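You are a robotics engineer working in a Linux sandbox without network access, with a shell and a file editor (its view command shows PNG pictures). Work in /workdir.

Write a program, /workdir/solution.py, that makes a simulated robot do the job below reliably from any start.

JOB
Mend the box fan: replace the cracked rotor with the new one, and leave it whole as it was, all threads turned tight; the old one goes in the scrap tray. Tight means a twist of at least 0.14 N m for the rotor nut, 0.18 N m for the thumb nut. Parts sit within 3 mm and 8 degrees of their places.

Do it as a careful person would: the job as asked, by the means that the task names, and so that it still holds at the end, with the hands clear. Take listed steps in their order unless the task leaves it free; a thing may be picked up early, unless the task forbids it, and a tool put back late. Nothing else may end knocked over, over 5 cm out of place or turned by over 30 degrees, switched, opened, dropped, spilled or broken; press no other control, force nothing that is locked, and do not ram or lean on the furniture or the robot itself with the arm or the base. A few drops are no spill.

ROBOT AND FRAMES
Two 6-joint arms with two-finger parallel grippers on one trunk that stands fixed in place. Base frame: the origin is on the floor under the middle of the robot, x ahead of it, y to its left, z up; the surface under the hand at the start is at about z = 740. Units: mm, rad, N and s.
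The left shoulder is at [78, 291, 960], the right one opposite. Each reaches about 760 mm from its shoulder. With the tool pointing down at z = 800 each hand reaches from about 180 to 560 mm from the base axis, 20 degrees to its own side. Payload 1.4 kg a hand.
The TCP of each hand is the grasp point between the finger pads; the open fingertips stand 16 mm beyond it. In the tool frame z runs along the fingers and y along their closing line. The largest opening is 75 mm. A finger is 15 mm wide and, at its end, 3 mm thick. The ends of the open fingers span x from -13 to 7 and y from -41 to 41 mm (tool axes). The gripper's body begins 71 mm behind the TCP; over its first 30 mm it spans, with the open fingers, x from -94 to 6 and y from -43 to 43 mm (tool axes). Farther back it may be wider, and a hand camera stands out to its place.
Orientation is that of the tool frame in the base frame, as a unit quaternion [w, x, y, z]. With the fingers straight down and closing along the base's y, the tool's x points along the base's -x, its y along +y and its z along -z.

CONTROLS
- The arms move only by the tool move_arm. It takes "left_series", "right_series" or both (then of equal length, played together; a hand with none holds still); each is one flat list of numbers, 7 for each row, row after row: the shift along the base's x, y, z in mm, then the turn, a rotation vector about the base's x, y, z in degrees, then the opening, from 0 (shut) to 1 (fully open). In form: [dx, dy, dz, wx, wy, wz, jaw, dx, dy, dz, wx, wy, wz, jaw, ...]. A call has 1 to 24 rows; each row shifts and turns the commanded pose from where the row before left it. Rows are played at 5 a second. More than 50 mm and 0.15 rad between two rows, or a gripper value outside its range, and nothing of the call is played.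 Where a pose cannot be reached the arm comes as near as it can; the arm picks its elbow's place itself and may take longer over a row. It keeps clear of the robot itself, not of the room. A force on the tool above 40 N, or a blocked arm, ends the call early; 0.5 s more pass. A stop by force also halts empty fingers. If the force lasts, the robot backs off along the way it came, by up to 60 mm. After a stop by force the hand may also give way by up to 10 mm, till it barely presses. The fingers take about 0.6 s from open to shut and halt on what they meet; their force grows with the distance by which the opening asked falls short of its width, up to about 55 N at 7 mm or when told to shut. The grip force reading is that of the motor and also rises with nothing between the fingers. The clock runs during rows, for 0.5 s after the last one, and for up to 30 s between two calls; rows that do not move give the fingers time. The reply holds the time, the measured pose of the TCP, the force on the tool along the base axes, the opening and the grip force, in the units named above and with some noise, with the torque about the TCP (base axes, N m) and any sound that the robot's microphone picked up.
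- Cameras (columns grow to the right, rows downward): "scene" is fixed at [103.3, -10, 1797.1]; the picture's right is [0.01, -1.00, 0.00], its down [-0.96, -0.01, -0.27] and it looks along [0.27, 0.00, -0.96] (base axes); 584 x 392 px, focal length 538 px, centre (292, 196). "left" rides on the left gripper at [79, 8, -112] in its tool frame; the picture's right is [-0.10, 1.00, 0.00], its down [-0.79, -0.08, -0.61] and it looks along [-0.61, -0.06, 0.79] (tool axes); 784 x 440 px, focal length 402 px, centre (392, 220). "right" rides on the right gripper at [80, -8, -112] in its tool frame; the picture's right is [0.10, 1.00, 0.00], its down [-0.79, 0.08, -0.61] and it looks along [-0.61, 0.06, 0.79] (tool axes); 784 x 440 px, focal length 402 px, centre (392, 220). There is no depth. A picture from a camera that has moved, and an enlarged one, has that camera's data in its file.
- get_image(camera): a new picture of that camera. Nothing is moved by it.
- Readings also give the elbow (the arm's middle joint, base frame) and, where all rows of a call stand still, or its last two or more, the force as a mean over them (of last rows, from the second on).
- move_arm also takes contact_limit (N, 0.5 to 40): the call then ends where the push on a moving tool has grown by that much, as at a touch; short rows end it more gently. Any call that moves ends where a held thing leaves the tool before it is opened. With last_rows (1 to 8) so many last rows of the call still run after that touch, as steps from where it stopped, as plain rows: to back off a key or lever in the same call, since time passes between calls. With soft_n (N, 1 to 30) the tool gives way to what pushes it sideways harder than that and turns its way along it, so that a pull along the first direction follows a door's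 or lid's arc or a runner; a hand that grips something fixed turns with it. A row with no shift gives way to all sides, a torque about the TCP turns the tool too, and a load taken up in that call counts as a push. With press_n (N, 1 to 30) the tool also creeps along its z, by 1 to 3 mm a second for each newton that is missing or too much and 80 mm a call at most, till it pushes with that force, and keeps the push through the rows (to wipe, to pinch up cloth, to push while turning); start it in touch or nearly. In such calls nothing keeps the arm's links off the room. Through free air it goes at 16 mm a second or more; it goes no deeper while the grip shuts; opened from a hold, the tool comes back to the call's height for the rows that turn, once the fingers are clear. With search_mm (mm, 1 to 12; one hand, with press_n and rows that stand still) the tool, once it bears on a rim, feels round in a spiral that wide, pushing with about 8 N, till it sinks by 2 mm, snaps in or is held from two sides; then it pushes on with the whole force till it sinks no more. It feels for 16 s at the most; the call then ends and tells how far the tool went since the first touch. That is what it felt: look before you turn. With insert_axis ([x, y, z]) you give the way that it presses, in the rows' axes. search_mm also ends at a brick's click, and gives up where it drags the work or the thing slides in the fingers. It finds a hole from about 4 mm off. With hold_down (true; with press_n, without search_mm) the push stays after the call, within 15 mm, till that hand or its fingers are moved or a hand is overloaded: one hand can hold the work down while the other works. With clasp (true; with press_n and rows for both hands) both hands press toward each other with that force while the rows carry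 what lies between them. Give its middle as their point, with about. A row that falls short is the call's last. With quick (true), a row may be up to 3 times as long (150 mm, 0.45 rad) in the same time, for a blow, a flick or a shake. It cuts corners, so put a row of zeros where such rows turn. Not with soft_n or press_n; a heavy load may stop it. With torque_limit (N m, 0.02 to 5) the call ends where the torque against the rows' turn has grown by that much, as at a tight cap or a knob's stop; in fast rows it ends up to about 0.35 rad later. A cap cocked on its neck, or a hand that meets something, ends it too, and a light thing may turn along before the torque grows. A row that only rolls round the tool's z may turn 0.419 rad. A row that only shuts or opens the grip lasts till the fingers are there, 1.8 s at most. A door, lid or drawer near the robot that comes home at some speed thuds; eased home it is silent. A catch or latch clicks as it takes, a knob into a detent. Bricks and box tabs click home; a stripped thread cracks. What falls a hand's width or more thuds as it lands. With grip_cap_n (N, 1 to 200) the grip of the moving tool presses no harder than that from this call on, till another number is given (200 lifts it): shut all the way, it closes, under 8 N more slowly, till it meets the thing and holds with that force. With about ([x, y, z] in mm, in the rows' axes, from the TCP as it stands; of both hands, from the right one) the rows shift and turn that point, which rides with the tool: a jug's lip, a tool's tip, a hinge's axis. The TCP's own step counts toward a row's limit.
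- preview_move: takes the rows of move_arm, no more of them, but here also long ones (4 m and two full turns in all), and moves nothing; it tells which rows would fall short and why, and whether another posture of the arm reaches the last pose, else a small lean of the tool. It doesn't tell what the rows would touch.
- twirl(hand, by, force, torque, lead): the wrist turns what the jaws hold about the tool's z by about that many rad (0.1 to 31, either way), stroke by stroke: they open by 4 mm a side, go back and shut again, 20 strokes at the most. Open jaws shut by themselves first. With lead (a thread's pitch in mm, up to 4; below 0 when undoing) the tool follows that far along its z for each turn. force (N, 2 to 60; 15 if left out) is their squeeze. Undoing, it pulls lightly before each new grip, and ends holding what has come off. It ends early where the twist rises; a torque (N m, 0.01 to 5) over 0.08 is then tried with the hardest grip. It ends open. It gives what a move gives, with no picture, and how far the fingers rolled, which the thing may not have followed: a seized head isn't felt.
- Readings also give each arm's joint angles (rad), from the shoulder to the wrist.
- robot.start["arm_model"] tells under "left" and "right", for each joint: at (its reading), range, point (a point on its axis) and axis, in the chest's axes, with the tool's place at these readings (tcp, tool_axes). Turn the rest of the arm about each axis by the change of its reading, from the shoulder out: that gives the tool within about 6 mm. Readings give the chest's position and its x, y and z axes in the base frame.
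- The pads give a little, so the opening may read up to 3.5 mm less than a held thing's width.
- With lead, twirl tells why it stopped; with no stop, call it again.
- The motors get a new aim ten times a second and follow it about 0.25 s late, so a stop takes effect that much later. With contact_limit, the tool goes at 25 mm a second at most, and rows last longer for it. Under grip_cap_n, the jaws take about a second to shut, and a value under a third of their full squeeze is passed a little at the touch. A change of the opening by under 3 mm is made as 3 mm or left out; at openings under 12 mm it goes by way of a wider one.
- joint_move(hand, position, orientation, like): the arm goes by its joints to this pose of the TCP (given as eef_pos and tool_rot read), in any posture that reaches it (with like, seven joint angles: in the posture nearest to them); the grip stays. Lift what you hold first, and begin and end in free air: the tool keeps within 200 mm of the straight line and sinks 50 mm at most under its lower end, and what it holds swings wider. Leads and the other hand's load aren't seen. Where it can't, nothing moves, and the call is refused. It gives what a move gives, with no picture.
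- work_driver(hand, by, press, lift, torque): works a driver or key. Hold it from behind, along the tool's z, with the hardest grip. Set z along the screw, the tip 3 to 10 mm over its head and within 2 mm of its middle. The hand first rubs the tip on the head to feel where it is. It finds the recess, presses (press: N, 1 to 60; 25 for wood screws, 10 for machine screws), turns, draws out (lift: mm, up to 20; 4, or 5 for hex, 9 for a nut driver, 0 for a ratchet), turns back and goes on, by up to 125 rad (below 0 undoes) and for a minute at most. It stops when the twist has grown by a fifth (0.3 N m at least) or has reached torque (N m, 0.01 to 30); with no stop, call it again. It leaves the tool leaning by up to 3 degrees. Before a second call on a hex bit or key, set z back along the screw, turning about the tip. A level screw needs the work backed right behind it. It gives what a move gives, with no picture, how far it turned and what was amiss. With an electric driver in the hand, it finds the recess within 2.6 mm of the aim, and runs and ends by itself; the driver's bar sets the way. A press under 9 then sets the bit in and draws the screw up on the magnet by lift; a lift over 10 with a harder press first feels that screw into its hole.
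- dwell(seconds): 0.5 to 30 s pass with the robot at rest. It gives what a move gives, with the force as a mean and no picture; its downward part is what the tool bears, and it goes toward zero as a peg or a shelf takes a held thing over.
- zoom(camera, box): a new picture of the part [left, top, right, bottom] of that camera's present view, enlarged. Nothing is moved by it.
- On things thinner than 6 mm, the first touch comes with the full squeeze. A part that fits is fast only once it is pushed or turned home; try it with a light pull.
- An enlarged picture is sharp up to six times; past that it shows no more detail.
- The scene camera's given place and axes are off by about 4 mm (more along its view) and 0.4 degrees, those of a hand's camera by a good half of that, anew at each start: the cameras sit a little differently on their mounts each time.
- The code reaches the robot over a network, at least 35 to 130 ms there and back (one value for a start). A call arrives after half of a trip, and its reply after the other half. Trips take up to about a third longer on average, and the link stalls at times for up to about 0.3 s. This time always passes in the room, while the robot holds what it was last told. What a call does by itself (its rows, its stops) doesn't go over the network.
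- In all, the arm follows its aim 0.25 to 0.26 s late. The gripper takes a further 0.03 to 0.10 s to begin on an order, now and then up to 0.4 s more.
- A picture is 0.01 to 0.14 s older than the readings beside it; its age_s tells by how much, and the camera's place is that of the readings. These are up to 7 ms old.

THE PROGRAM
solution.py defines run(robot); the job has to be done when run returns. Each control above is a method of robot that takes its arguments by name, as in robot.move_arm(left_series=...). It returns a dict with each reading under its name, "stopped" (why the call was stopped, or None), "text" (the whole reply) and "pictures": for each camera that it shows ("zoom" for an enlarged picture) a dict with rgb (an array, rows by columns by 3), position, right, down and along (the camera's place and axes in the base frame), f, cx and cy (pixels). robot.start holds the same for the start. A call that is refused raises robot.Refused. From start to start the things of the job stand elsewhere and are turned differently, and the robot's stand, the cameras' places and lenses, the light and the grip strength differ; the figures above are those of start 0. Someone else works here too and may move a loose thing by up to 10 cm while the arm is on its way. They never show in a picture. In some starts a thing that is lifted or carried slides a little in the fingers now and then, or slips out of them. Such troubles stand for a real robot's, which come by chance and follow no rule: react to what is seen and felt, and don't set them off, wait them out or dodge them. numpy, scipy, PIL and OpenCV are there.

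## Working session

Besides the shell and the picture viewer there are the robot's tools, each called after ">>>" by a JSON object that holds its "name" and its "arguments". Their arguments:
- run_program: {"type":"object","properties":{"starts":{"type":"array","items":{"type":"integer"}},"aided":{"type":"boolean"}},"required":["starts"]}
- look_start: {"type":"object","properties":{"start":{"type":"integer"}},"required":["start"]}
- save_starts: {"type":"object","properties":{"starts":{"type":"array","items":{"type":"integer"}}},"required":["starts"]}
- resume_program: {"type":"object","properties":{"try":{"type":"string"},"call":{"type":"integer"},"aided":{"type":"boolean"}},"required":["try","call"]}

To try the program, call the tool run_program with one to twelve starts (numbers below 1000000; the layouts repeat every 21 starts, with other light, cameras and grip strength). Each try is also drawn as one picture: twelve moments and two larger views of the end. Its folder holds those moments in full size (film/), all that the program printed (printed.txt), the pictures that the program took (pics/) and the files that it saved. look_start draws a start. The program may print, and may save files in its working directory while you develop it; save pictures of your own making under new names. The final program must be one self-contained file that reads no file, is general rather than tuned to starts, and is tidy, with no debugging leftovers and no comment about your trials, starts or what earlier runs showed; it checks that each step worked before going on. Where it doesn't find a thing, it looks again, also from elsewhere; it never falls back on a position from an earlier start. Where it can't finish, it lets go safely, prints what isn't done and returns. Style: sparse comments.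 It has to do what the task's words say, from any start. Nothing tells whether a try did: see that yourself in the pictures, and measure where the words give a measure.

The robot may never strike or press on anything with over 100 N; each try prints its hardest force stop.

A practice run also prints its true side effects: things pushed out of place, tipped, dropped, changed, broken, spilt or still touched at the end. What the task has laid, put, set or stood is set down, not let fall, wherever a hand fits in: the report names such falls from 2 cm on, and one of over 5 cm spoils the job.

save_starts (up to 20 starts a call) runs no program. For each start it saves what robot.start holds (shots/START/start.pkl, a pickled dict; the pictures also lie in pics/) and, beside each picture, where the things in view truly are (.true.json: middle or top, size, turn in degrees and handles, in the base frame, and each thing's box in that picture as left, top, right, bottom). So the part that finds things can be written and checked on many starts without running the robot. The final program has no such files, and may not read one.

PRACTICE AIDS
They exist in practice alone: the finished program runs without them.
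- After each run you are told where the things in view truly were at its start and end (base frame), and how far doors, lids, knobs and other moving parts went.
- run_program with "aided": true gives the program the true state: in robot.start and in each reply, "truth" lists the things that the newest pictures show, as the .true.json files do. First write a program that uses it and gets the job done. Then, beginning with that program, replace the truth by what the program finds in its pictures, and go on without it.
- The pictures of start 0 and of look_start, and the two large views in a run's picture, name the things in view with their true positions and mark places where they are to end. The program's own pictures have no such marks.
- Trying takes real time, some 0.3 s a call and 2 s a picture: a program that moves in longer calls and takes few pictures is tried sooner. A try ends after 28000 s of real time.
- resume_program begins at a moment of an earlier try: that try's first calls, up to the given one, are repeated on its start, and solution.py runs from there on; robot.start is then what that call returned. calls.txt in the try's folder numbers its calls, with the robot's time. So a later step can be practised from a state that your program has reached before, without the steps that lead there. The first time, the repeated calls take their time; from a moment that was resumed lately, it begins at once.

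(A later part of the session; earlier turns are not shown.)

```bash
cd /workdir; cat src/c_arm.py
```

```text
# ---------------------------------------------------------------- the arms

GRIP = Pose([-1.5, 0, 10])
FULL_GAP = 75.0
CARRY_HEIGHT = TABLE + 122
SHELF_FRONT, SHELF_TOP = 178.0, 900.0


def aim(point, yaw, pitch):
    """Pose of the grip point, the fingers down and the wrist leaning by pitch toward the camera's side."""
    return Pose(point, spin(yaw) @ rot([0, -np.radians(pitch), 0]) @ np.diag([-1.0, 1, -1]))


def tool_yaw(pose):
    return heading(pose.R[:, 1]) - 90


def hand_shape(gap):
    """Points on the outside of the open fingers, the gripper's body and the camera."""
    side = gap / 2 + 4
    finger = np.array([[6, side, 17], [-9, side, 12], [6, side + 5, -12], [-30, side + 3, -12],
                       [6, side + 24, -56], [-55, side + 5, -40]])
    body = block((6, -44, -94), (-48, 0, 48), (-68,))
    camera = block((-24, 24), (-28, 0, 28), (-24, 24)) + CAMERA_MOUNT.t * [1, 0, 1]
    return np.vstack([finger, finger * [1, -1, 1], body, camera]) - GRIP.t


class Chain:
    """Kinematics of one arm, up to the grip point."""

    def __init__(self, start, side):
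        model = start["arm_model"][side]
        chest = Pose(start["chest position"], np.array(start["chest axes"]).T)
        self.used = [i for i, (low, high) in enumerate(model["range"]) if high > low]
        self.home = np.array(model["at"])[self.used]
        self.limits = np.array(model["range"])[self.used]
        self.points = chest(model["point"])[self.used]
        self.axes = unit(np.array(model["axis"])[self.used] @ chest.R.T)
        self.grip = chest @ Pose(model["tcp"], rot(rotvec(np.array(model["tool_axes"]).T))) @ GRIP

    def forward(self, joints):
        """The grip's pose and its Jacobian."""
        link, axes, points = Pose(), [], []
        for axis, point, turn in zip(self.axes, self.points, rot(self.axes * (joints - self.home)[:, None])):
            axes.append(link.R @ axis)
            points.append(link(point))
            link = link @ Pose(point - turn @ point, turn)
        pose = link @ self.grip
        return pose, np.vstack([np.cross(axes, pose.t - points).T, np.transpose(axes)])

    def inverse(self, goal, joints):
        scale = np.array([1, 1, 1, 200, 200, 200])
        for _ in range(30):
            pose, jacobian = self.forward(joints)
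            miss, jacobian = pose.step_to(goal, pose.t) * scale, jacobian * scale[:, None]
            if np.linalg.norm(miss) < 0.1:
                break
            step = np.linalg.solve(jacobian.T @ jacobian + 25 * np.eye(6), jacobian.T @ miss)
            joints = joints + step / max(1, np.abs(step).max() / 0.4)
        inside = (joints > self.limits[:, 0] + 0.08).all() and (joints < self.limits[:, 1] - 0.08).all()
        return joints, np.linalg.norm(miss) < 0.5 and inside and joints[2] > 0.45


class Drift:
    """Kalman filter of how the true grip pose, taken against the fan's case, differs from the reading.

    States: offset, slope and play of each joint; shift of the tool; shift and turn of the base; the case's slack.
    """

    PLAY = np.radians([0.2, 0.12, 0.15, 0.15, 0.15, 0.2])
    SLACK = np.array([0.7, 0.7, np.radians(0.5)])
    MIDDLE = np.array([0.7, 0.7, 1.3, 1.1, 1.57, 0.5])

    def __init__(self, chain):
        self.chain, self.last, self.pivot = chain, chain.home, np.zeros(3)
        self.state = np.zeros(28)
        self.cov = np.diag(np.concatenate([np.radians([1.5, 1.5, 1.5, 2.5, 2, 3] + [0.3] * 6), self.PLAY,
                                           [1, 1, 1, 20, 20, 5, np.radians(3)], self.SLACK]) ** 2)

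    def memory(self, joints):
        return np.exp(-np.abs(joints - self.last) / 0.25)

    def correct(self, reading, joints):
        """The likely true pose, and its slopes by the states."""
        offset, slope, play, tool, base, slack = np.split(self.state, [6, 12, 18, 21, 25])
        lever = joints - self.MIDDLE
        plain, _ = self.chain.forward(joints)
        bent, jacobian = self.chain.forward(joints + offset + slope * lever + play * self.memory(joints))
        pose = Pose(reading.t + bent.t - plain.t + bent.R @ tool, bent.R @ plain.R.T @ reading.R)
        pose = pose.nudged(np.array([*(base[:2] + slack[:2]), base[2], 0, 0, base[3] + slack[2]]), self.pivot)
        frame = np.column_stack([np.eye(6, 3), np.concatenate([np.cross(UP, pose.t - self.pivot), UP])])
        return pose, np.hstack([jacobian, jacobian * lever, jacobian, np.eye(6, 3) @ bent.R, frame, frame[:, [0, 1, 3]]])

    def advance(self, reading, joints):
        """Let play and slack wander; returns the covariance of the pose."""
        keep = np.concatenate([np.ones(12), self.memory(joints), np.ones(7), np.full(3, 0.85)])
        size = np.concatenate([np.zeros(12), self.PLAY, np.zeros(7), self.SLACK])
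        self.state, self.last = self.state * keep, joints
        self.cov = self.cov * np.outer(keep, keep) + np.diag((1.1 - keep ** 2) * size ** 2)
        slopes = self.correct(reading, joints)[1]
        return slopes @ self.cov @ slopes.T

    def learn(self, reading, joints, seen, seen_cov):
        for _ in range(3):
            pose, slopes = self.correct(reading, joints)
            prior = slopes @ self.cov @ slopes.T
            gain = self.cov @ slopes.T @ np.linalg.inv(prior)
            self.state = self.state + gain @ pose.step_to(seen, pose.t)
        shrink = np.eye(28) - gain @ slopes
        self.cov = shrink @ self.cov @ shrink.T + gain @ seen_cov @ gain.T


class Hand:
    def __init__(self, robot, side):
        self.robot, self.side, self.mirror = robot, side, 1 if side == "left" else -1
        self.chain = Chain(robot.start, side)
        self.drift = Drift(self.chain)
        flip = np.diag([1, self.mirror, 1])
        self.mount = Pose(flip @ CAMERA_MOUNT.t, flip @ CAMERA_MOUNT.R @ np.diag([self.mirror, 1, 1]))
        self.read(robot.start)
        self.command, self.asked_gap = self.reading, FULL_GAP
        self.gain, self.resting = None, False
        self.part, self.hold, self.pitch = None, None, None

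    def read(self, reply):
        w, x, y, z = reply[self.side + "_tool_rot"]
        self.reading = Pose(reply[self.side + "_eef_pos"], Rotation.from_quat([x, y, z, w]).as_matrix()) @ GRIP
        self.joints = np.array(reply[self.side + "_joint angles"])[self.chain.used]
        self.gap, self.squeeze = reply[self.side + "_opening"], reply[self.side + "_grasp_force"]
        self.twist = reply[self.side + "_wrist_torque"][2]

    @property
    def pose(self):
        return self.drift.correct(self.reading, self.joints)[0]

    @property
    def camera(self):
        return self.pose @ GRIP.inverse() @ self.mount

    def bearing(self, point):
        return heading(point - self.chain.points[0])

    def distance(self, point):
        return apart(point, self.chain.points[0])

    def grips(self, part):
        return self.squeeze > 8 and abs(self.gap - part.width) < 2.5

    def load(self):
        """The solids of the held part."""
        return [(self.pose @ self.hold)(solid) for solid in self.part.solids] if self.part else []

    def solve(self, goal, joints=None):
        """The reading at which the grip is truly at the goal, its joints, and whether the arm can go there."""
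        reading = goal
        if joints is None:
            joints = self.chain.inverse(aim(goal.t, self.bearing(goal.t), 20), self.chain.home)[0]
        for _ in range(3):
            joints, fine = self.chain.inverse(reading, joints)
            error = self.drift.correct(reading, joints)[0] @ reading.inverse()
            reading = error.inverse() @ goal
        camera = (reading @ GRIP.inverse() @ self.mount).t
        return reading, joints, fine and (camera[0] > SHELF_FRONT or camera[2] > SHELF_TOP)

    def comes_down(self, goal):
        over = Pose(at_height(goal.t, CARRY_HEIGHT), goal.R)
        return self.distance(goal.t) < 640 and self.solve(goal)[2] and self.solve(over)[2]

    def sweep(self, point, pitch):
        """The range of yaw through which the tool can turn about an upright axis."""
        middle, ends = self.bearing(point), []
        _, start, fine = self.solve(aim(point, middle, pitch))
        for step in (-6, 6):
            joints, yaw, going = start, middle, fine
            while going and abs(yaw - middle) < 107:
                _, joints, going = self.solve(aim(point, yaw + step, pitch), joints)
                yaw += step * going
            ends.append(yaw)
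        return ends

    def path(self, start, goal, step=45.0, turn=8.0):
        yaws = [self.bearing(p.t) + wrap(tool_yaw(p) - self.bearing(p.t)) for p in (start, goal)]
        lean = spin(-yaws[0]) @ start.R
        bend = rotvec(spin(-yaws[1]) @ goal.R @ lean.T)
        angle = np.hypot(yaws[1] - yaws[0], np.degrees(np.linalg.norm(bend)))
        count = int(np.ceil(max(np.linalg.norm(goal.t - start.t) / step, angle / turn, 0.5)))
        return [Pose(start.t + s * (goal.t - start.t), spin(yaws[0] + s * (yaws[1] - yaws[0])) @ rot(s * bend) @ lean)
                for s in np.arange(1, count + 1) / count]

    def play(self, steps, **options):
        """Play poses and finger gaps. Returns whether a limit given in the options ended the move."""
        rows, joints = [], self.joints
        for step in steps:
            move, count = np.zeros(6), 1
            if isinstance(step, Pose):
                goal, joints, _ = self.solve(step, joints)
                before, after = self.command @ GRIP.inverse(), goal @ GRIP.inverse()
                move = before.step_to(after, before.t) * np.repeat([1, 180 / np.pi], 3)
                count = int(max(np.linalg.norm(move[:3]) / 49, np.linalg.norm(move[3:]) / 8.5)
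                            / (3 if options.get("quick") else 1)) + 1
                self.command = goal
            else:
                self.asked_gap = step
            rows += [[*(move / count), self.asked_gap / FULL_GAP]] * count
        self.resting = False
        for first in range(0, len(rows), 24):
            reply = self.robot.move_arm(**{self.side + "_series": np.ravel(rows[first:first + 24]).tolist()}, **options)
            self.read(reply)
            if reply["stopped"] or "out of reach" in reply["text"]:
                self.command, self.asked_gap = self.reading, rows[first][6] * FULL_GAP
                if "was asked" in (reply["stopped"] or "") or "torque" in (reply["stopped"] or ""):
                    return True
                raise Trouble(reply["stopped"] or "a pose is out of reach")
        return False

    def go(self, goal, step=45.0, **options):
        return self.play(self.path(self.pose, goal, step, 22 if options.get("quick") else 8), **options)

    def travel(self, goal, gap=None):
        """Up, across and down to a pose in free air."""
        route = [goal]
        if apart(self.pose.t, goal.t) > 12 or abs(wrap(tool_yaw(self.pose) - tool_yaw(goal))) > 10:
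            self.rise()
            route.insert(0, goal + UP * max(0, CARRY_HEIGHT - goal.t[2]))
        route.insert(0, self.pose)
        steps = [] if gap is None or gap == self.asked_gap else [gap]
        for a, b in zip(route, route[1:]):
            if np.linalg.norm(a.step_to(b, a.t)) > 1e-3:
                steps += self.path(a, b, 45, 8 if self.part else 20)
        self.play(steps, quick=not self.part)
        self.catch_up(0.5)

    def catch_up(self, share):
        """Take the lag of the free tool into account from now on."""
        self.command = self.command.nudged(share * self.command.step_to(self.reading, self.command.t), self.command.t)

    def settle(self, goal, within=0.6, tries=4):
        """Work off the lag; returns whether there was none to begin with."""
        for count in range(tries):
            miss = self.pose.step_to(goal, goal.t)
            if np.linalg.norm(miss[:2]) < within and abs(miss[2]) < 2 * within and np.linalg.norm(miss[3:]) < within / 70:
                return count == 0
            self.catch_up(0.7)
            self.go(goal)
        return False

    def rise(self):
        if self.pose.t[2] < CARRY_HEIGHT - 5:
            self.go(Pose(at_height(self.pose.t, CARRY_HEIGHT), self.pose.R))

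    def let_go(self):
        gap, self.part = self.part.width + (11 if self.part.mounted else 18), None
        self.play([gap, gap])

    def rest(self):
        if not self.resting:
            self.travel(aim([270, 430 * self.mirror, TABLE + 190], 0, 15))
            self.resting = True

    def look(self, fingers=False):
        view = View(self.robot.get_image(camera=self.side)["pictures"][self.side], self.camera, self.gain)
        self.gain = view.gain
        if not fingers:
            mask_fingers(view, self.mount, self.gap, self.mirror)
        return view

    def calibrate(self):
        """Find from the fingers' outline how the camera sits on its mount."""
        view = self.look(fingers=True)
        view.camera = self.mount
        fit = Fit(view, lambda eye: finger_edges(self.gap, self.mirror), Pose(), spread([2.5] * 3, [0.17] * 3),
                  self.mount.t, reaches=(22, 14, 8, 4, 2, 2))
        if fit.share > 0.6:
            self.mount = fit.pose.inverse() @ self.mount
        return fit.share > 0.6
```

```bash
cd /workdir; cat src/d_scene.py
```

```text
# ---------------------------------------------------------------- what stands where

LOOKOUTS = [(340, 120, 200, -15, -8), (330, 330, 200, 0, -8), (400, 400, 190, 10, 5), (400, 250, 220, -35, 0)]


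def standing(point, yaw=0.0):
    return Pose(point, spin(yaw))


class Scene:
    """The fan, its parts and the bare table, as far as the hand cameras have seen them."""

    def __init__(self, hands):
        self.hands = hands
        self.thumb_nuts = [ThumbNut("thumb nut", DARK, stud + 63 * UP) for stud in STUDS]
        self.guard = Guard("guard", GREEN, 60 * UP)
        self.rotor_nut = RotorNut("rotor nut", ORANGE, 44.6 * UP)
        self.old_rotor = Rotor("cracked rotor", BROWN, 22.6 * UP)
        self.new_rotor = Rotor("new rotor", PALE, 22.6 * UP, mounted=False)
        self.tray = Tray("scrap tray", RED, mounted=False)
        self.parts = [*self.thumb_nuts, self.guard, self.rotor_nut, self.old_rotor, self.new_rotor, self.tray]
        self.fan = None
        self.bare = np.zeros(GRID.shape[:2], bool)

    def seat(self, part):
        return self.fan(part.seat + UP * part.rise)

    def held(self):
        return [hand.part for hand in self.hands if hand.part]

    def lying(self):
        return [part for part in self.parts if not (part.mounted or part.lost or part in self.held())]

    def alone(self, hand):
        for other_hand in self.hands:
            if other_hand is not hand:
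                other_hand.rest()

    def lookouts(self, hands=None):
        """Visit high poses from which the whole table shows."""
        for hand in hands or self.hands:
            self.alone(hand)
            for x, y, z, yaw, pitch in LOOKOUTS:
                hand.travel(aim([x, y * hand.mirror, TABLE + z], yaw * hand.mirror, pitch))
                yield hand

    # ------------------------------------------------------------ the fan

    def fan_model(self, eye):
        return fan_edges(eye, hole=self.guard in self.lying())

    def spot_fan(self, hand):
        view = hand.look()
        for place in view.spots(GREEN, TABLE + CASE_TOP, 85, (110, 140), 3, 0.2):
            yaws = range(-90, 90, 10) if self.fan is None else self.fan.yaw + np.arange(-40, 41, 10)
            rough = align(view, fan_patches, [standing(at_height(place, TABLE), yaw) for yaw in yaws], 48)
            fit = Fit(view, self.fan_model, rough, spread([15] * 3, [5, 5, 8]), rough.t, reaches=(12, 8, 5, 3, 2, 2))
            if fit.share > 0.65 and fit.good > 100:
                level = fit.pose.nudged(np.concatenate([np.zeros(3), np.cross(fit.pose.R[:, 2], UP)]), hand.pose.t)
                self.fan = standing(at_height(level.t, TABLE), level.yaw)
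                for each in self.hands:
                    each.drift.pivot = self.fan.t
                for part in self.parts:
                    if part.mounted:
                        part.pose = standing(self.seat(part), self.fan.yaw)
                return True
        return False

    def find_fan(self):
        if not any(map(self.spot_fan, itertools.chain(self.hands, self.lookouts()))):
            raise Trouble("the fan is nowhere to be seen")

    def look(self, hand):
        """Take a picture; where the fan shows in it, correct the hand's pose by it."""
        view = hand.look()
        cov = hand.drift.advance(hand.reading, hand.joints)
        view.camera, pose = hand.camera, hand.pose
        hidden = [nut.pose(solid) for nut in self.thumb_nuts if nut.mounted for solid in nut.solids]
        rest = view.without(hidden + hand.load())
        fit = Fit(rest, self.fan_model, self.fan, cov, pose.t)
        if fit.share < 0.82 and fit.visible > 30:
            starts = [self.fan + view.camera.R @ shift for shift in ring(3.5, 0, 6)]
            starts.append(align(rest, fan_patches, [self.fan], 80))
            fits = [Fit(rest, self.fan_model, self.fan, cov, pose.t, start) for start in starts]
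            fit = max([fit, *fits], key=lambda each: each.good)
        view.shows_fan = fit.share > 0.62 and fit.good > 35 and (fit.share > 0.75 or fit.good > 80)
        if view.shows_fan:
            hand.drift.learn(hand.reading, hand.joints, self.fan @ fit.pose.inverse() @ pose, fit.cov)
            view.camera = hand.camera
        return view

    def sight(self, hand):
        view = self.look(hand)
        if not view.shows_fan:
            raise Trouble("the fan is not where it was")
        return view

    def gauge(self, view, nut):
        """How far a nut stands over its seat, or None if it can't be made out."""
        expected = standing(self.seat(nut))
        fit = Fit(view, nut.edges, expected, spread([0.3, 0.3, 3], [0.3, 0.3, 0.1]), expected.t, reaches=(12, 6, 3, 2, 2))
        if view.shows_fan and fit.share > 0.5 and fit.good > 15:
            return nut.rise + fit.pose.t[2] - expected.t[2]
        return None

    # ------------------------------------------------------------ loose things

    def match(self, view, part, poses, span):
        """Fit a part that stands about at one of the poses; None if it doesn't."""
        rough = align(view, part.patches, poses, span, 2 if part.radius < 20 else 4)
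        expected = standing(view.on_plane(view.project(rough.t), poses[0].t[2]), rough.yaw)
        cov = spread([6, 6, 2.5], [0.7, 0.7, 6 if part.period else 0.1])
        fit = Fit(view, part.edges, expected, cov, expected.t)
        return fit if fit.share > part.enough and fit.good > 20 and np.trace(fit.cov[:2, :2]) < 25 else None

    def locate(self, view, part):
        """Update the pose of a loose thing from a view; returns whether it shows there."""
        fit = None if part.lost else self.match(view, part, [part.pose], 24)
        if not fit:
            height, inner, outer = part.mark
            known = [each for each in self.lying() if each is not part and each.tint is part.tint]
            yaws = (0 if part.pose is None else part.pose.yaw) + np.linspace(-0.5, 0.5, 9)[:8] * part.period
            for place in view.spots(part.tint, TABLE + height, inner, outer):
                if apart(place, self.fan.t) > 85 and all(apart(place, each.pose.t) > 20 for each in known):
                    fit = fit or self.match(view, part, [standing(at_height(place, TABLE), y) for y in set(yaws)], 40)
        if fit:
            part.pose, part.lost = fit.pose, False
        return bool(fit)

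    def search(self, part):
        part.lost = True
        hands = self.hands if part.pose is None else sorted(self.hands, key=lambda hand: hand.distance(part.pose.t))
        for hand in self.lookouts(hands):
            if self.locate(self.look(hand).without(hand.load()), part):
                return
        raise Trouble(f"the {part.name} is nowhere to be seen")

    def survey(self):
        for hand in self.lookouts():
            view = self.look(hand)
            self.bare |= view.chart(BLUE, TABLE)[0] > 0.5
            for part in (self.new_rotor, self.tray):
                if part.lost:
                    self.locate(view, part)

    def inspect(self, view, hand):
        """Measure how the held part sits between the fingers; returns whether it could be made out."""
        part, grip = hand.part, hand.pose
        expected = grip @ hand.hold
        cov = spread([1.5, 0.4, 1.5], [0.5, 2, 3 if part.period else 0.1], spin(tool_yaw(grip)))
        fit = Fit(view, part.edges, expected, cov, grip.t)
        if fit.share < part.enough and part.period:
            poses = [expected @ standing([0, 0, 0], yaw) for yaw in np.arange(-0.5, 0.5, 1 / 16) * part.period]
            expected = max(poses, key=lambda pose: Fit(view, part.edges, pose, cov, grip.t, reaches=(8, 3)).good)
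            fit = Fit(view, part.edges, expected, cov, grip.t)
        if fit.share > part.enough:
            hand.hold = grip.inverse() @ fit.pose
        part.pose = grip @ hand.hold
        return fit.share > part.enough

    # ------------------------------------------------------------ room

    def room(self, but):
        """For each place of the grid, the distance to whatever isn't bare table."""
        local = np.abs(self.fan.inverse()(GRID))
        bare = cv2.morphologyEx(self.bare.astype(np.uint8), cv2.MORPH_CLOSE, np.ones((3, 3))) > 0
        bare &= (local[..., 0] > PLATE[0]) | (local[..., 1] > PLATE[1])
        for part in self.lying():
            if part is self.tray:
                bare &= np.abs(part.pose.inverse()(GRID)[..., :2]).max(-1) > part.half
            elif part is not but:
                bare &= apart(GRID, part.pose.t) > part.radius
        return CELL * cv2.distanceTransform(np.pad(bare, 1).astype(np.uint8), cv2.DIST_L2, 5)[1:-1, 1:-1]

    def clear_for(self, grip, gap, part):
        """Whether a hand that grips the part in this pose keeps off the other things."""
        points = grip(hand_shape(gap))
        x, y, z = np.abs(self.fan.inverse()(points)).T
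        hits = ((x < PLATE[0] + 4) & (y < PLATE[1] + 4) & (z < 32)) | ((np.maximum(x, y) < CASE_HALF + 10) & (z < 97))
        for each in self.lying():
            local = each.pose.inverse()(points)
            if each is self.tray:
                near = np.abs(np.abs(local[:, :2]).max(1) - each.half + 2) < 12
            else:
                near = (apart(local, 0) < each.radius + 3) & (each is not part)
            hits |= near & (local[:, 2] < each.height + 8)
        return not hits.any()

    def taken(self, view, spot, part, hand):
        """Whether something unforeseen shows where a part is to be set down."""
        known = [each.pose(solid * 1.1) for each in self.lying() for solid in each.solids]
        rest = view.without(known + [self.fan(FAN_SOLID), *hand.load(), part.pose(lathe((part.radius, 0), (part.radius, 4)))])
        match, seen = rest.chart(BLUE, TABLE)
        covered_cells = cv2.morphologyEx((seen & (match < 0.3)).astype(np.uint8), cv2.MORPH_OPEN, np.ones((5, 5))) > 0
        return (covered_cells & (apart(GRID, spot) < part.radius + 15)).any()
```

```bash
cd /workdir; cat src/e_job.py; cat hooks.py src/hooks.py 2>/dev/null; cat dev.py
```

```text
# ---------------------------------------------------------------- turning nuts

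PITCHES = (15, 20, 25, 30)
TOUCH = 10.0


def facing(hand, point, pitch, fan):
    """The yaw within reach at which a hand over a point of the fan sees most of it."""
    bearing = hand.bearing(point)
    best = heading(fan.t - point) if apart(fan.t, point) > 20 else bearing
    yaws = sorted(bearing + np.arange(-75, 76, 15), key=lambda yaw: abs(wrap(yaw - best)))
    return next((yaw for yaw in yaws if hand.comes_down(aim(point, yaw, pitch))), bearing)


class Turner:
    """A hand that turns one nut stroke by stroke; sense 1 undoes it, -1 does it up."""

    def __init__(self, scene, nut, sense):
        self.scene, self.nut = scene, nut
        point = scene.seat(nut) + UP * nut.grip
        options = [(hand, pitch, hand.sweep(point, pitch)) for hand in scene.hands for pitch in PITCHES]
        self.hand, self.pitch, ends = max(
            options, key=lambda o: o[2][1] - o[2][0] - 4 * o[1] - 0.1 * o[0].distance(point))
        self.start, self.end = ends[::sense]
        self.span = abs(self.end - self.start) / 360
        if self.span < 0.1:
            raise Trouble(f"a {nut.name} is out of reach")
        self.open = nut.width + 11

    def at(self, yaw, lift=0.0):
        return aim(self.scene.seat(self.nut) + UP * (self.nut.grip + lift), yaw, self.pitch)

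    def arc(self, start, end, step, feed=0.0):
        shares = np.linspace(0, 1, int(abs(end - start) / step) + 2)[1:]
        return [self.at(start + s * (end - start), s * feed) for s in shares]

    def arrive(self):
        hand, scene = self.hand, self.scene
        scene.alone(hand)
        high = CARRY_HEIGHT - self.at(0).t[2]
        first = facing(hand, self.at(0).t, self.pitch, scene.fan)
        hand.travel(self.at(first, high), self.open)
        scene.sight(hand)
        for yaw in (self.end, self.start):
            if abs(yaw - first) > 45:
                hand.travel(self.at(yaw, high))
                scene.look(hand)
        hand.travel(self.at(self.start, high))
        hand.go(self.at(self.start, 20))
        scene.look(hand)
        hand.settle(self.at(self.start, 20), 1.0)
        if hand.go(self.at(self.start), 5, contact_limit=TOUCH):
            raise Trouble(f"the fingers did not get round a {self.nut.name}")
        hand.settle(self.at(self.start), 1.0)

    def gauge(self):
        """Correct the counted height of the nut by the one that is seen."""
        seen = self.scene.gauge(self.scene.look(self.hand), self.nut)
        if seen is not None and abs(seen - self.nut.rise) > 0.8:
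            self.shift(seen - self.nut.rise)
        return seen

    def shift(self, change):
        self.nut.rise = float(np.clip(self.nut.rise + change, 0, self.nut.travel))
        self.nut.pose = standing(self.scene.seat(self.nut))

    def stroke(self, step=22, turns=None, squeeze=None, **options):
        """Shut, turn, open and go back. Returns whether the twist stopped the turn."""
        hand, nut = self.hand, self.nut
        end = self.end if turns is None else self.start + (self.end - self.start) * min(1, turns / self.span)
        feed = np.clip(nut.rise + (end - self.start) / 360, 0, nut.travel) - nut.rise
        turn = self.arc(self.start, end, step, feed)
        steps = [nut.width - (squeeze or nut.squeeze), *turn, turn[-1]]
        if not options:
            self.shift(feed)
            hand.play([*steps, self.open, *self.arc(end, self.start, 22)], quick=True)
            stopped = False
        else:
            stopped = hand.play(steps, quick=True, **options)
            end = self.start + wrap(tool_yaw(hand.pose) - (self.start + end) / 2) + (end - self.start) / 2
            self.shift((end - self.start) / 360)
            hand.play([hand.pose, self.open, *self.arc(end, self.start, 22)], quick=True)
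        hand.catch_up(0.3)
        return stopped


# ---------------------------------------------------------------- the job

class Job:
    def __init__(self, robot):
        self.hands = [Hand(robot, "left"), Hand(robot, "right")]
        self.scene = Scene(self.hands)

    def steps(self):
        scene = self.scene
        steps = [("look over the table", self.prepare, None)]
        for part in (*scene.thumb_nuts, scene.guard, scene.rotor_nut):
            steps.append((f"take off a {part.name}", self.take_off, part))
        steps.append(("lay the cracked rotor in the scrap tray", self.scrap, scene.old_rotor))
        for part in (scene.new_rotor, scene.rotor_nut, scene.guard, *(scene.thumb_nuts[k] for k in (0, 2, 1, 3))):
            steps.append((f"fit a {part.name}", self.put_on, part))
        return steps

    def prepare(self, _):
        for hand in self.hands:
            hand.calibrate()
        self.scene.find_fan()
        for hand in self.hands:
            self.scene.look(hand)
        self.scene.survey()

    def holder(self, part):
        return next((hand for hand in self.hands if hand.part is part), None)

    # ------------------------------------------------------------ planning

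    def stances(self, point):
        """Hands and pitches that reach a point, the easiest first."""
        options = [(hand, pitch) for hand in self.hands for pitch in PITCHES
                   if hand.comes_down(aim(point, hand.bearing(point), pitch))]
        return sorted(options, key=lambda o: o[0].distance(point) + 8 * o[1])

    def yaw_for(self, hand, pitch, point, part, yaws=None):
        """A yaw at which a hand can come down on a point of the table, or None."""
        if yaws is None:
            yaws = hand.bearing(point) + np.array([0, 20, -20, 40, -40, 60, -60, 80, -80, 100, -100])
        for yaw in yaws:
            goal = aim(point, yaw, pitch)
            if (abs(wrap(yaw - hand.bearing(point))) <= 100 and hand.comes_down(goal)
                    and (part.mounted or self.scene.clear_for(goal, part.width + 24, part))):
                return yaw
        return None

    def grip_yaw(self, hand, pitch, part):
        yaws = None
        if part.mounted and part is not self.scene.guard:
            return facing(hand, part.pose(UP * part.grip), pitch, self.scene.fan)
        if part is self.scene.guard:
            slant = wrap(hand.bearing(self.scene.fan.t) - self.scene.fan.yaw - 45, 90)
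            usual = part.pose.yaw + hand.bearing(self.scene.fan.t) - self.scene.fan.yaw - slant
            yaws = [usual + quarter + off for off in (0, 20, -20) for quarter in (0, 90, -90, 180)]
        return self.yaw_for(hand, pitch, part.pose(UP * part.grip), part, yaws)

    def free_spot(self, part, stances):
        """A bare place for a part that all the stances can reach, with the yaw for the first; or None."""
        room, fan = self.scene.room(part), self.scene.fan.t
        cost = (apart(GRID, self.scene.seat(part)) - 3 * np.minimum(room - part.radius, 45)
                + 3 * np.maximum(GRID[..., 0] - fan[0] - 40, 0) + 3 * np.maximum(300 - GRID[..., 0], 0))
        for hand, _ in stances:
            cost += 2 * np.maximum(np.abs(hand.distance(GRID) - 350) - 80, 0)
        cost[room < part.radius + part.margin] = np.inf
        for _ in range(12):
            if np.isfinite(cost.min()):
                spot = GRID[np.unravel_index(cost.argmin(), cost.shape)] + UP * TABLE
                yaws = [self.yaw_for(hand, pitch, spot + UP * part.grip, copy_loose(part)) for hand, pitch in stances]
                if None not in yaws:
                    return spot, yaws[0]
                cost[apart(GRID, spot) < 30] = np.inf
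        return None

    # ------------------------------------------------------------ picking and placing

    def pick(self, part, hand, pitch, yaw):
        scene = self.scene

        def over(height):
            return aim(part.pose(UP * part.grip) + UP * height, yaw, pitch)

        def refresh():
            if part.mounted:
                return scene.sight(hand)
            before = part.pose.t
            if not scene.locate(scene.look(hand), part):
                part.lost = True
            if part.lost or apart(before, part.pose.t) > 25:
                raise Trouble(f"the {part.name} is not where it was")

        scene.alone(hand)
        gap = part.width + (11 if part.mounted else 24)
        if apart(hand.pose.t, part.pose.t) > 4 or hand.pose.t[2] > over(10).t[2]:
            hand.travel(over(max(50, CARRY_HEIGHT - over(0).t[2]) if part.mounted else 50), gap)
            refresh()
            hand.go(over(22))
            refresh()
            hand.settle(over(22), 1.0)
            if hand.go(over(0), 5, contact_limit=TOUCH):
                raise Trouble(f"the fingers did not get round the {part.name}")
        else:
            hand.go(over(0), quick=True)
        refresh()
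        hand.settle(over(0))
        hand.play([part.width - part.squeeze] * 2)
        if not hand.grips(part):
            raise Trouble(f"the fingers missed the {part.name}")
        grip = hand.pose
        across = grip.R[:, 1]
        hand.part, hand.pitch = part, pitch
        hand.hold = grip.inverse() @ (part.pose + across * (across @ (grip.t - part.pose(UP * part.grip))))
        if part.mounted:
            self.draw_off(hand)
        else:
            hand.go(grip + UP * 25)
            self.check_hold(hand, scene.look(hand))

    def draw_off(self, hand):
        part, grip = hand.part, hand.pose
        if hand.go(grip + UP * (part.stem + 6), 5, contact_limit=1.5 * TOUCH):
            hand.go(grip)
            hand.let_go()
            raise Trouble(f"the {part.name} is still fast")
        part.mounted = False
        self.check_hold(hand, self.scene.sight(hand))

    def check_hold(self, hand, view):
        if not hand.grips(hand.part):
            raise Trouble(f"the {hand.part.name} slipped out of the fingers")
        self.scene.inspect(view, hand)

    def carrying(self, hand, point, yaw):
        """The pose of the grip that holds its part upright on a point."""
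        grip = hand.hold.inverse()
        return standing(point, yaw - tool_yaw(grip)) @ grip

    def set_down(self, hand, spot, yaw):
        part = hand.part
        hand.go(self.carrying(hand, spot + UP * 12, yaw))
        self.check_hold(hand, self.scene.look(hand))
        hand.catch_up(1)
        touched = hand.go(self.carrying(hand, spot - UP * 10, yaw), 3, contact_limit=TOUCH)
        pose = hand.pose @ hand.hold
        if touched and pose.t[2] > spot[2] + 9:
            raise Trouble(f"something is in the way of the {part.name}")
        part.pose = standing(pose.t, pose.yaw)
        hand.let_go()

    def park(self, hand, others=()):
        scene, part = self.scene, hand.part
        place = self.free_spot(part, [(hand, hand.pitch), *others])
        if not place:
            raise Trouble(f"there is no room for the {part.name}")
        spot, yaw = place
        hand.travel(self.carrying(hand, at_height(spot, TABLE + 55), yaw))
        view = scene.look(hand)
        self.check_hold(hand, view)
        if scene.taken(view, spot, part, hand):
            scene.bare &= apart(GRID, spot) > part.radius + 10
            raise Trouble(f"the place for the {part.name} is taken")
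        self.set_down(hand, spot, yaw)

    def insert(self, hand):
        scene, part = self.scene, hand.part
        part.rise = part.travel
        seat = scene.seat(part)
        yaw = facing(hand, seat + UP * part.grip, hand.pitch, scene.fan)

        def over(height, offset=0.0):
            askew = wrap(yaw - tool_yaw(hand.hold.inverse()) - scene.fan.yaw, 90) if part is scene.guard else 0
            return self.carrying(hand, seat + UP * height + spin(yaw)[:, 0] * offset, yaw - askew)

        hand.travel(Pose(at_height(over(0).t, CARRY_HEIGHT), over(0).R))
        self.check_hold(hand, scene.sight(hand))
        for offset in (0, 0, 1.5, -1.5, 3, -3):
            hand.go(over(part.stem + 4, offset))
            for _ in range(4):
                self.check_hold(hand, scene.sight(hand))
                if hand.settle(over(part.stem + 4, offset), 0.5):
                    break
            hand.go(over(-2, offset), 4, contact_limit=TOUCH)
            self.check_hold(hand, scene.sight(hand))
            if part.pose.t[2] < seat[2] + 2.5:
                part.mounted, part.pose = True, standing(seat, part.pose.yaw)
                hand.let_go()
                return
        raise Trouble(f"the {part.name} does not go on")

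    # ------------------------------------------------------------ steps

    def loosen(self, nut):
        turner = Turner(self.scene, nut, 1)
        turner.arrive()
        for count in range(int(3 * nut.travel / turner.span)):
            if nut.rise < nut.travel:
                turner.stroke(squeeze=None if nut.rise else 7)
                if count % 3 == 2:
                    turner.gauge()
            else:
                turner.stroke(turns=0.4)
                turner.gauge()
                if nut.rise == nut.travel:
                    return turner.hand, turner.pitch
        raise Trouble(f"a {nut.name} does not come loose")

    def tighten(self, nut):
        turner = Turner(self.scene, nut, -1)
        turner.arrive()
        limit, squeeze = nut.twist + 0.14, None
        for count in range(int(3 * nut.travel / turner.span)):
            if nut.rise > turner.span + 0.6:
                turner.stroke()
                if count % 3 == 1:
                    turner.gauge()
            elif turner.stroke(10, None, squeeze, torque_limit=limit):
                turner.gauge()
                if nut.rise < 1 and turner.stroke(4, 0.1, squeeze, torque_limit=limit):
                    return
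            elif turner.gauge() is not None and nut.rise == 0 and count > nut.travel / turner.span + 1:
                squeeze = 8
        raise Trouble(f"a {nut.name} does not get tight")

    def take_out(self, part, wanted):
        """Have a hand hold a part of the fan, in a stance that suits what comes next."""
        if part.mounted:
            stances = self.stances(part.pose(UP * part.grip))
            if part.travel:
                stances.insert(0, self.loosen(part))
        else:
            if part.lost:
                self.scene.search(part)
            stances = self.stances(part.pose(UP * part.grip))
        options = [(hand, pitch, self.grip_yaw(hand, pitch, part)) for hand, pitch in stances]
        options = [option for option in options if option[2] is not None]
        if not options:
            raise Trouble(f"the {part.name} is out of reach")
        self.pick(part, *next((option for option in options if wanted(*option[:2])), options[0]))

    def take_off(self, part):
        if not self.holder(part):
            self.take_out(part, lambda hand, pitch: self.free_spot(part, [(hand, pitch)]))
        self.park(self.holder(part))

    def bring(self, part, point):
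        """Have the part in a hand that reaches a point, passing it over the table if need be."""
        stances = self.stances(point + UP * part.grip)
        for _ in range(2):
            if not self.holder(part):
                self.take_out(part, lambda *stance: stance in stances)
            hand = self.holder(part)
            if (hand, hand.pitch) in stances:
                return hand
            self.park(hand, stances[:1])
        raise Trouble(f"the {part.name} can't be brought to its place")

    def scrap(self, rotor):
        scene, tray = self.scene, self.scene.tray
        if tray.lost:
            scene.search(tray)
        hand = self.bring(rotor, tray.pose.t)
        spot = tray.pose(UP * tray.floor)
        yaw = hand.bearing(spot)
        for height in (95, 45):
            hand.travel(self.carrying(hand, spot + UP * height, yaw))
            view = scene.look(hand)
            self.check_hold(hand, view)
            tray.lost = not scene.locate(view.without(hand.load()), tray)
            if tray.lost or apart(spot, tray.pose.t) > 25:
                raise Trouble("the scrap tray is not where it was")
            spot = tray.pose(UP * tray.floor)
        self.set_down(hand, spot, yaw)

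    def put_on(self, part):
        if not part.mounted:
            self.insert(self.bring(part, self.scene.fan(part.seat)))
        if part.travel:
            self.tighten(part)

    def recover(self):
        """After trouble: note what has left the fingers, and get the hands into free air."""
        for hand in self.hands:
            hand.play([hand.asked_gap])
            if hand.part and (hand.part.mounted or not hand.grips(hand.part)):
                hand.part.lost = not hand.part.mounted
                hand.part = None
            if not hand.part and hand.asked_gap < FULL_GAP:
                hand.play([hand.pose, min(FULL_GAP, hand.gap + 10)])
            hand.rise()

    def attempt(self, action, part):
        for _ in range(6):
            try:
                action(part)
                return True
            except Trouble as trouble:
                print("Trouble:", trouble)
                self.recover()
        return False


def copy_loose(part):
    part = copy.copy(part)
    part.mounted = False
    return part


def run(robot):
    job = Job(robot)
    steps = job.steps()
    while steps and job.attempt(*steps[0][1:]):
        steps.pop(0)
    for hand in job.hands:
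        hand.rise()
        hand.rest()
    print("Not done: " + "; ".join(step[0] for step in steps) if steps else "The fan is mended.")


# ================================================================ dev hooks
import pickle, time, traceback, os
np.set_printoptions(precision=1, suppress=True, linewidth=200)
RESUME = None
STOP_AFTER = None
class _D: calls = 0; truth = []; t = 0; log = []; job = None; fits = []; step = -1; t0 = time.time(); last = None; states = {}
def _say(*a):
    with open('trace.txt', 'a') as f: print('%4d %6.1f' % (_D.calls, _D.t), *a, file=f)
class _Proxy:
    def __init__(s, r): s.r = r; s.start = r.start; s.Refused = r.Refused
    def __getattr__(s, name):
        f = getattr(s.r, name)
        def call(**kw):
            r = f(**kw); _D.calls += 1; _D.t = r.get('t', _D.t); _D.last = r
            if 'truth' in r and name != 'move_arm': _D.truth = r['truth']
            if name == 'move_arm':
                side = 'left' if 'left_series' in kw else 'right'
                ex = [l for l in r['text'].split('\n') if l and not l.startswith(('left_', 'right_', 't:', 'chest')) and 'joints allow' not in l]
                rows = np.reshape(kw[side + '_series'], (-1, 7))
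                _say('   mv', side[0], len(rows), rows[:, :6].sum(0), 'jaw %.0f' % (rows[-1, 6] * 75), {k: v for k, v in kw.items() if 'series' not in k} or '', 'F', np.array(r[side + '_wrist_force']), 'Tz', r[side + '_wrist_torque'][2], 'gap', r[side + '_opening'], r[side + '_grasp_force'], ex or '')
            return r
        return call
def _true(part, near):
    case = [t for t in _D.truth if t['name'] == 'box fan case']
    if case: _D.case = case[0]
    if not hasattr(_D, 'case'): return None
    c = np.array(_D.case['centre']) * [1, 1, 0]
    name = {'guard': 'wire guard'}.get(part.name, part.name)
    T = [t for t in _D.truth if t['name'] == name and 'centre' in t]
    if not T: return None
    t = min(T, key=lambda t: np.linalg.norm(np.array(t['centre']) - c - [0, 0, TABLE] - near))
    return np.array(t['centre']) - c - [0, 0, TABLE], t['yaw'], t['tilt']
def _cmp(part):
    fan = _D.job.scene.fan; p = fan.inverse() @ part.pose; mid = p(UP * part.height / 2); t = _true(part, mid)
    return '%s at %s yaw %.1f tilt %.1f' % (part.name, p.t, p.yaw, p.tilt) + (' | est-true %s yaw %s tilt %s' % (mid - t[0], t[1], t[2]) if t else '')
def _pp(p): return None if p is None else (p.t, p.R)
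_Fit0 = Fit.__init__
def _fit(s, view, model, *a, **k):
    _Fit0(s, view, model, *a, **k); _D.fits.append(s)
Fit.__init__ = _fit
def _fs(): r = ' '.join('%d/%d' % (f.good, f.visible) for f in _D.fits[-3:]); _D.fits = []; return r
_look0 = Scene.look
def _look(s, hand):
    before = hand.pose; _D.fits = []
    v = _look0(s, hand); st = before.step_to(hand.pose, before.t)
    _say('look', hand.side[0], 'at', s.fan.inverse()(hand.pose.t), 'yaw %.0f' % tool_yaw(hand.pose), v.shows_fan, _fs(), 'innov', st[:3], np.degrees(st[3:]))
    _D.log.append(dict(call=_D.calls, side=hand.side, camera=_pp(v.camera), pose=_pp(hand.pose), before=_pp(before), reading=_pp(hand.reading), joints=hand.joints, mount=_pp(hand.mount), gap=hand.gap, gain=v.gain, truth=_D.truth, fan=_pp(s.fan), shows=v.shows_fan, step=_D.step,
                       part=None if not hand.part else s.parts.index(hand.part), hold=_pp(hand.hold), parts=[(_pp(p.pose), p.mounted, p.lost, p.rise) for p in s.parts]))
    return v
Scene.look = _look
_loc0 = Scene.locate
def _loc(s, view, part):
    r = _loc0(s, view, part); _say('  locate', r, _fs(), _cmp(part) if part.pose is not None else part.name); _D.log[-1]['locate'] = (s.parts.index(part), _pp(part.pose), r); return r
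Scene.locate = _loc
_ins0 = Scene.inspect
def _ins(s, view, hand):
    r = _ins0(s, view, hand); h = standing([0, 0, 0], tool_yaw(hand.pose)).inverse() @ Pose(R=hand.pose.R) @ hand.hold
    _say('  inspect', r, _fs(), 'hold', h(UP * hand.part.grip), np.degrees(h.R[:2, 2]), _cmp(hand.part)); _D.log[-1]['inspect'] = (s.parts.index(hand.part), _pp(hand.part.pose), r); return r
Scene.inspect = _ins
_g0 = Scene.gauge
def _g(s, view, nut):
    r = _g0(s, view, nut); t = _true(nut, nut.seat)
    _say('  gauge', r if r is None else round(r, 2), 'count %.2f' % nut.rise, _fs(), 'true', t); _D.log[-1]['gauge'] = (s.parts.index(nut), nut.rise, r); return r
Scene.gauge = _g
def _wrap(cls, name):
    f = getattr(cls, name)
    def g(s, *a, **k):
        _say('>>', name, *[getattr(x, 'name', None) or getattr(x, 'side', None) or (np.round(x, 1) if isinstance(x, (float, int, np.ndarray)) else '') for x in a])
        try: return f(s, *a, **k)
        except Trouble as e:
            if not hasattr(e, 'said'): e.said = 1; _say('!! TROUBLE', e); print('  [call %d, t %.0f, step %d]' % (_D.calls, _D.t, _D.step), end=' ')
            raise
    setattr(cls, name, g)
for _n in [n for n in ('pick', 'draw_off', 'set_down', 'park', 'insert', 'loosen', 'tighten', 'scrap', 'recover', 'take_off', 'put_on', 'prepare', 'right', 'finish') if hasattr(Job, n)]: _wrap(Job, _n)
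_wrap(Scene, 'search')
_lg0 = Hand.let_go
def _lg(s):
    p = s.part; _lg0(s); _say('  let go', p.name, _D.job.scene.fan.inverse()(p.pose.t))
Hand.let_go = _lg
def _enc(x):
    S = _D.job.scene
    if isinstance(x, Pose): return ('@pose', x.t, x.R)
    if isinstance(x, Part): return ('@part', S.parts.index(x))
    return x
def _dec(x):
    if isinstance(x, tuple) and x and isinstance(x[0], str) and x[0] == '@pose': return Pose(x[1], x[2])
    if isinstance(x, tuple) and x and isinstance(x[0], str) and x[0] == '@part': return _D.job.scene.parts[x[1]]
    return x
def _objs():
    J = _D.job
    return [J.scene, *J.scene.parts, *J.hands, *[h.drift for h in J.hands]]
def _state():
    ok = (int, float, bool, np.ndarray, np.floating, np.bool_, Pose, type(None))
    return pickle.dumps([{k: _enc(v) for k, v in o.__dict__.items() if isinstance(v, ok) or k == 'part'} for o in _objs()])
def _dump():
    pickle.dump(_D.log, open('log.pkl', 'wb'))
_att0 = Job.attempt
def _att(s, action, part):
    _D.step += 1
    if RESUME and _D.step < _D.first: return True
    if STOP_AFTER is not None and _D.step > STOP_AFTER: return False
    _say('==== step', _D.step, action.__name__, part and part.name, 'real %.0f' % (time.time() - _D.t0))
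    _dump()
    def act(p):
        pickle.dump(dict(step=_D.step, state=_state(), case=getattr(_D, 'case', None), start=_D.start), open('state_%d.pkl' % _D.calls, 'wb'))
        return action(p)
    return _att0(s, act, part)
Job.attempt = _att
_job0 = Job.__init__
def _job(s, robot):
    _D.job = s
    if RESUME:
        st = pickle.load(open('/workdir/runs/%s/state_%d.pkl' % RESUME, 'rb')); now = robot.start; robot.start = _D.start = st['start']
        _job0(s, robot)
        for o, d in zip(_objs(), pickle.loads(st['state'])): o.__dict__.update({k: _dec(v) for k, v in d.items()})
        _D.first, _D.calls = st['step'], RESUME[1]
        if st['case']: _D.case = st['case']
    else:
        _D.start = dict(robot.start); _D.start['pictures'] = {c: {k: v for k, v in p.items() if k != 'rgb'} for c, p in robot.start['pictures'].items()}; _job0(s, robot)
Job.__init__ = _job
_run0 = run
def run(robot):
    try: _run0(_Proxy(robot))
    except Exception: _say(traceback.format_exc()); print(traceback.format_exc()[-600:])
    finally: _dump(); print('calls', _D.calls, 't', _D.t, 'real %.0f' % (time.time() - _D.t0))
import sys,pickle,glob,json,os
import numpy as np,cv2
from PIL import Image
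for _f in ('a_core','b_models','c_arm','d_scene','e_job'):
    if os.path.exists('/workdir/src/%s.py'%_f): exec(compile(open('/workdir/src/%s.py'%_f).read(),'/workdir/src/%s.py'%_f,'exec'))
np.set_printoptions(precision=2,suppress=True,linewidth=170)
def save(ims,out='view/a.png',cols=2,scale=1):
    ims=[cv2.resize(i,None,fx=scale,fy=scale,interpolation=cv2.INTER_AREA if scale<1 else cv2.INTER_CUBIC) if scale!=1 else i for i in ims]
    h=max(i.shape[0] for i in ims);w=max(i.shape[1] for i in ims)
    W=np.zeros((h*((len(ims)+cols-1)//cols),w*cols,3),np.uint8)
    for k,i in enumerate(ims): W[(k//cols)*h:(k//cols)*h+i.shape[0],(k%cols)*w:(k%cols)*w+i.shape[1]]=i
    Image.fromarray(W).save(out)
def dots(im,uv,col,sc=1,r=1):
    for u in np.atleast_2d(uv):
        if np.all(np.abs(u)<1e4): cv2.circle(im,(int(((u[0]+.5)*sc-.5)*16),int(((u[1]+.5)*sc-.5)*16)),int(r*16),col,-1,cv2.LINE_AA,4)
def big(rgb,sc): return cv2.resize(rgb,None,fx=sc,fy=sc,interpolation=cv2.INTER_CUBIC)
def oldlog(n): return pickle.load(open(glob.glob('/workdir/runs/%s*/log.pkl'%n)[0],'rb'))
def oldview(l):
    v=View(l['pic'],Pose(l['vp'],l['vR']),l['gain']); v.raw=l['pic']['rgb']
    if 'mask_fingers' in globals(): mask_fingers(v,Pose(*l['mount']),l['open'],1 if l['side']=='left' else -1)
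    v.tool=v.camera@Pose(*l['mount']).inverse()
    return v
def overlay(v,model,pose,sc=1,crop=None):
    im=big(v.raw,sc); E=model(pose.inverse()(v.camera.t)); uv=v.project(pose(E.point)); vis=v.sample(v.clear,uv)>0.99
    goal,n,s=find_edges(v,E,pose,2); ok=(s>7)&(np.linalg.norm(goal-uv,axis=1)<1)
    dots(im,uv[vis&~ok],(255,0,0),sc,1); dots(im,uv[vis&ok],(0,255,0),sc,1)
    if crop:
        c=(v.project(pose(E.point.mean(0)))*sc).astype(int); im=np.pad(im,((crop,crop),(crop,crop),(0,0))); c=np.clip(c,0,[v.raw.shape[1]*sc,v.raw.shape[0]*sc]); im=im[c[1]:c[1]+2*crop,c[0]:c[0]+2*crop]
    return im
def runlog(name): return pickle.load(open('/workdir/runs/%s/log.pkl'%name,'rb'))
def P(x): return None if x is None else Pose(*x)
def runview(name,l):
    calls=[int(x.split()[0]) for x in open('/workdir/runs/%s/calls.txt'%name) if 'get_image' in x]
    files=sorted([x[:-4] for x in glob.glob('/workdir/runs/%s/pics/*.png'%name) if not os.path.basename(x).startswith('000')],key=lambda x:int(os.path.basename(x).split('_')[0]))
    f=files[calls.index(l['call'])-len(calls)]; pic=json.load(open(f+'.json')); pic['rgb']=np.array(Image.open(f+'.png').convert('RGB'))
    v=View(pic,P(l['camera']),l['gain']); v.raw=pic['rgb']; v.pic=pic; mask_fingers(v,P(l['mount']),l['gap'],1 if l['side']=='left' else -1); v.shows_fan=l['shows']; return v
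def mkscene(l):
    S=Scene([]); S.fan=P(l['fan'])
    for p,(pose,m,lost,rise) in zip(S.parts,l['parts']): p.pose,p.mounted,p.lost,p.rise=P(pose),m,lost,rise
    return S
def show(name,calls,cols=2,scale=1,out='view/a.png'):
    L={l['call']:l for l in runlog(name)}; ims=[]
    for c in calls:
        l=L[c]; v=runview(name,l); S=mkscene(l)
        v.raw=overlay(v,S.fan_model,S.fan)
        for k in ('locate','inspect'):
            if k in l and l[k][1] is not None: v.raw=overlay(v,S.parts[l[k][0]].edges,P(l[k][1]))
        cv2.putText(v.raw,str(c),(5,20),0,0.7,(255,255,0),2); ims.append(v.raw)
    save(ims,out,cols,scale); return ims
```

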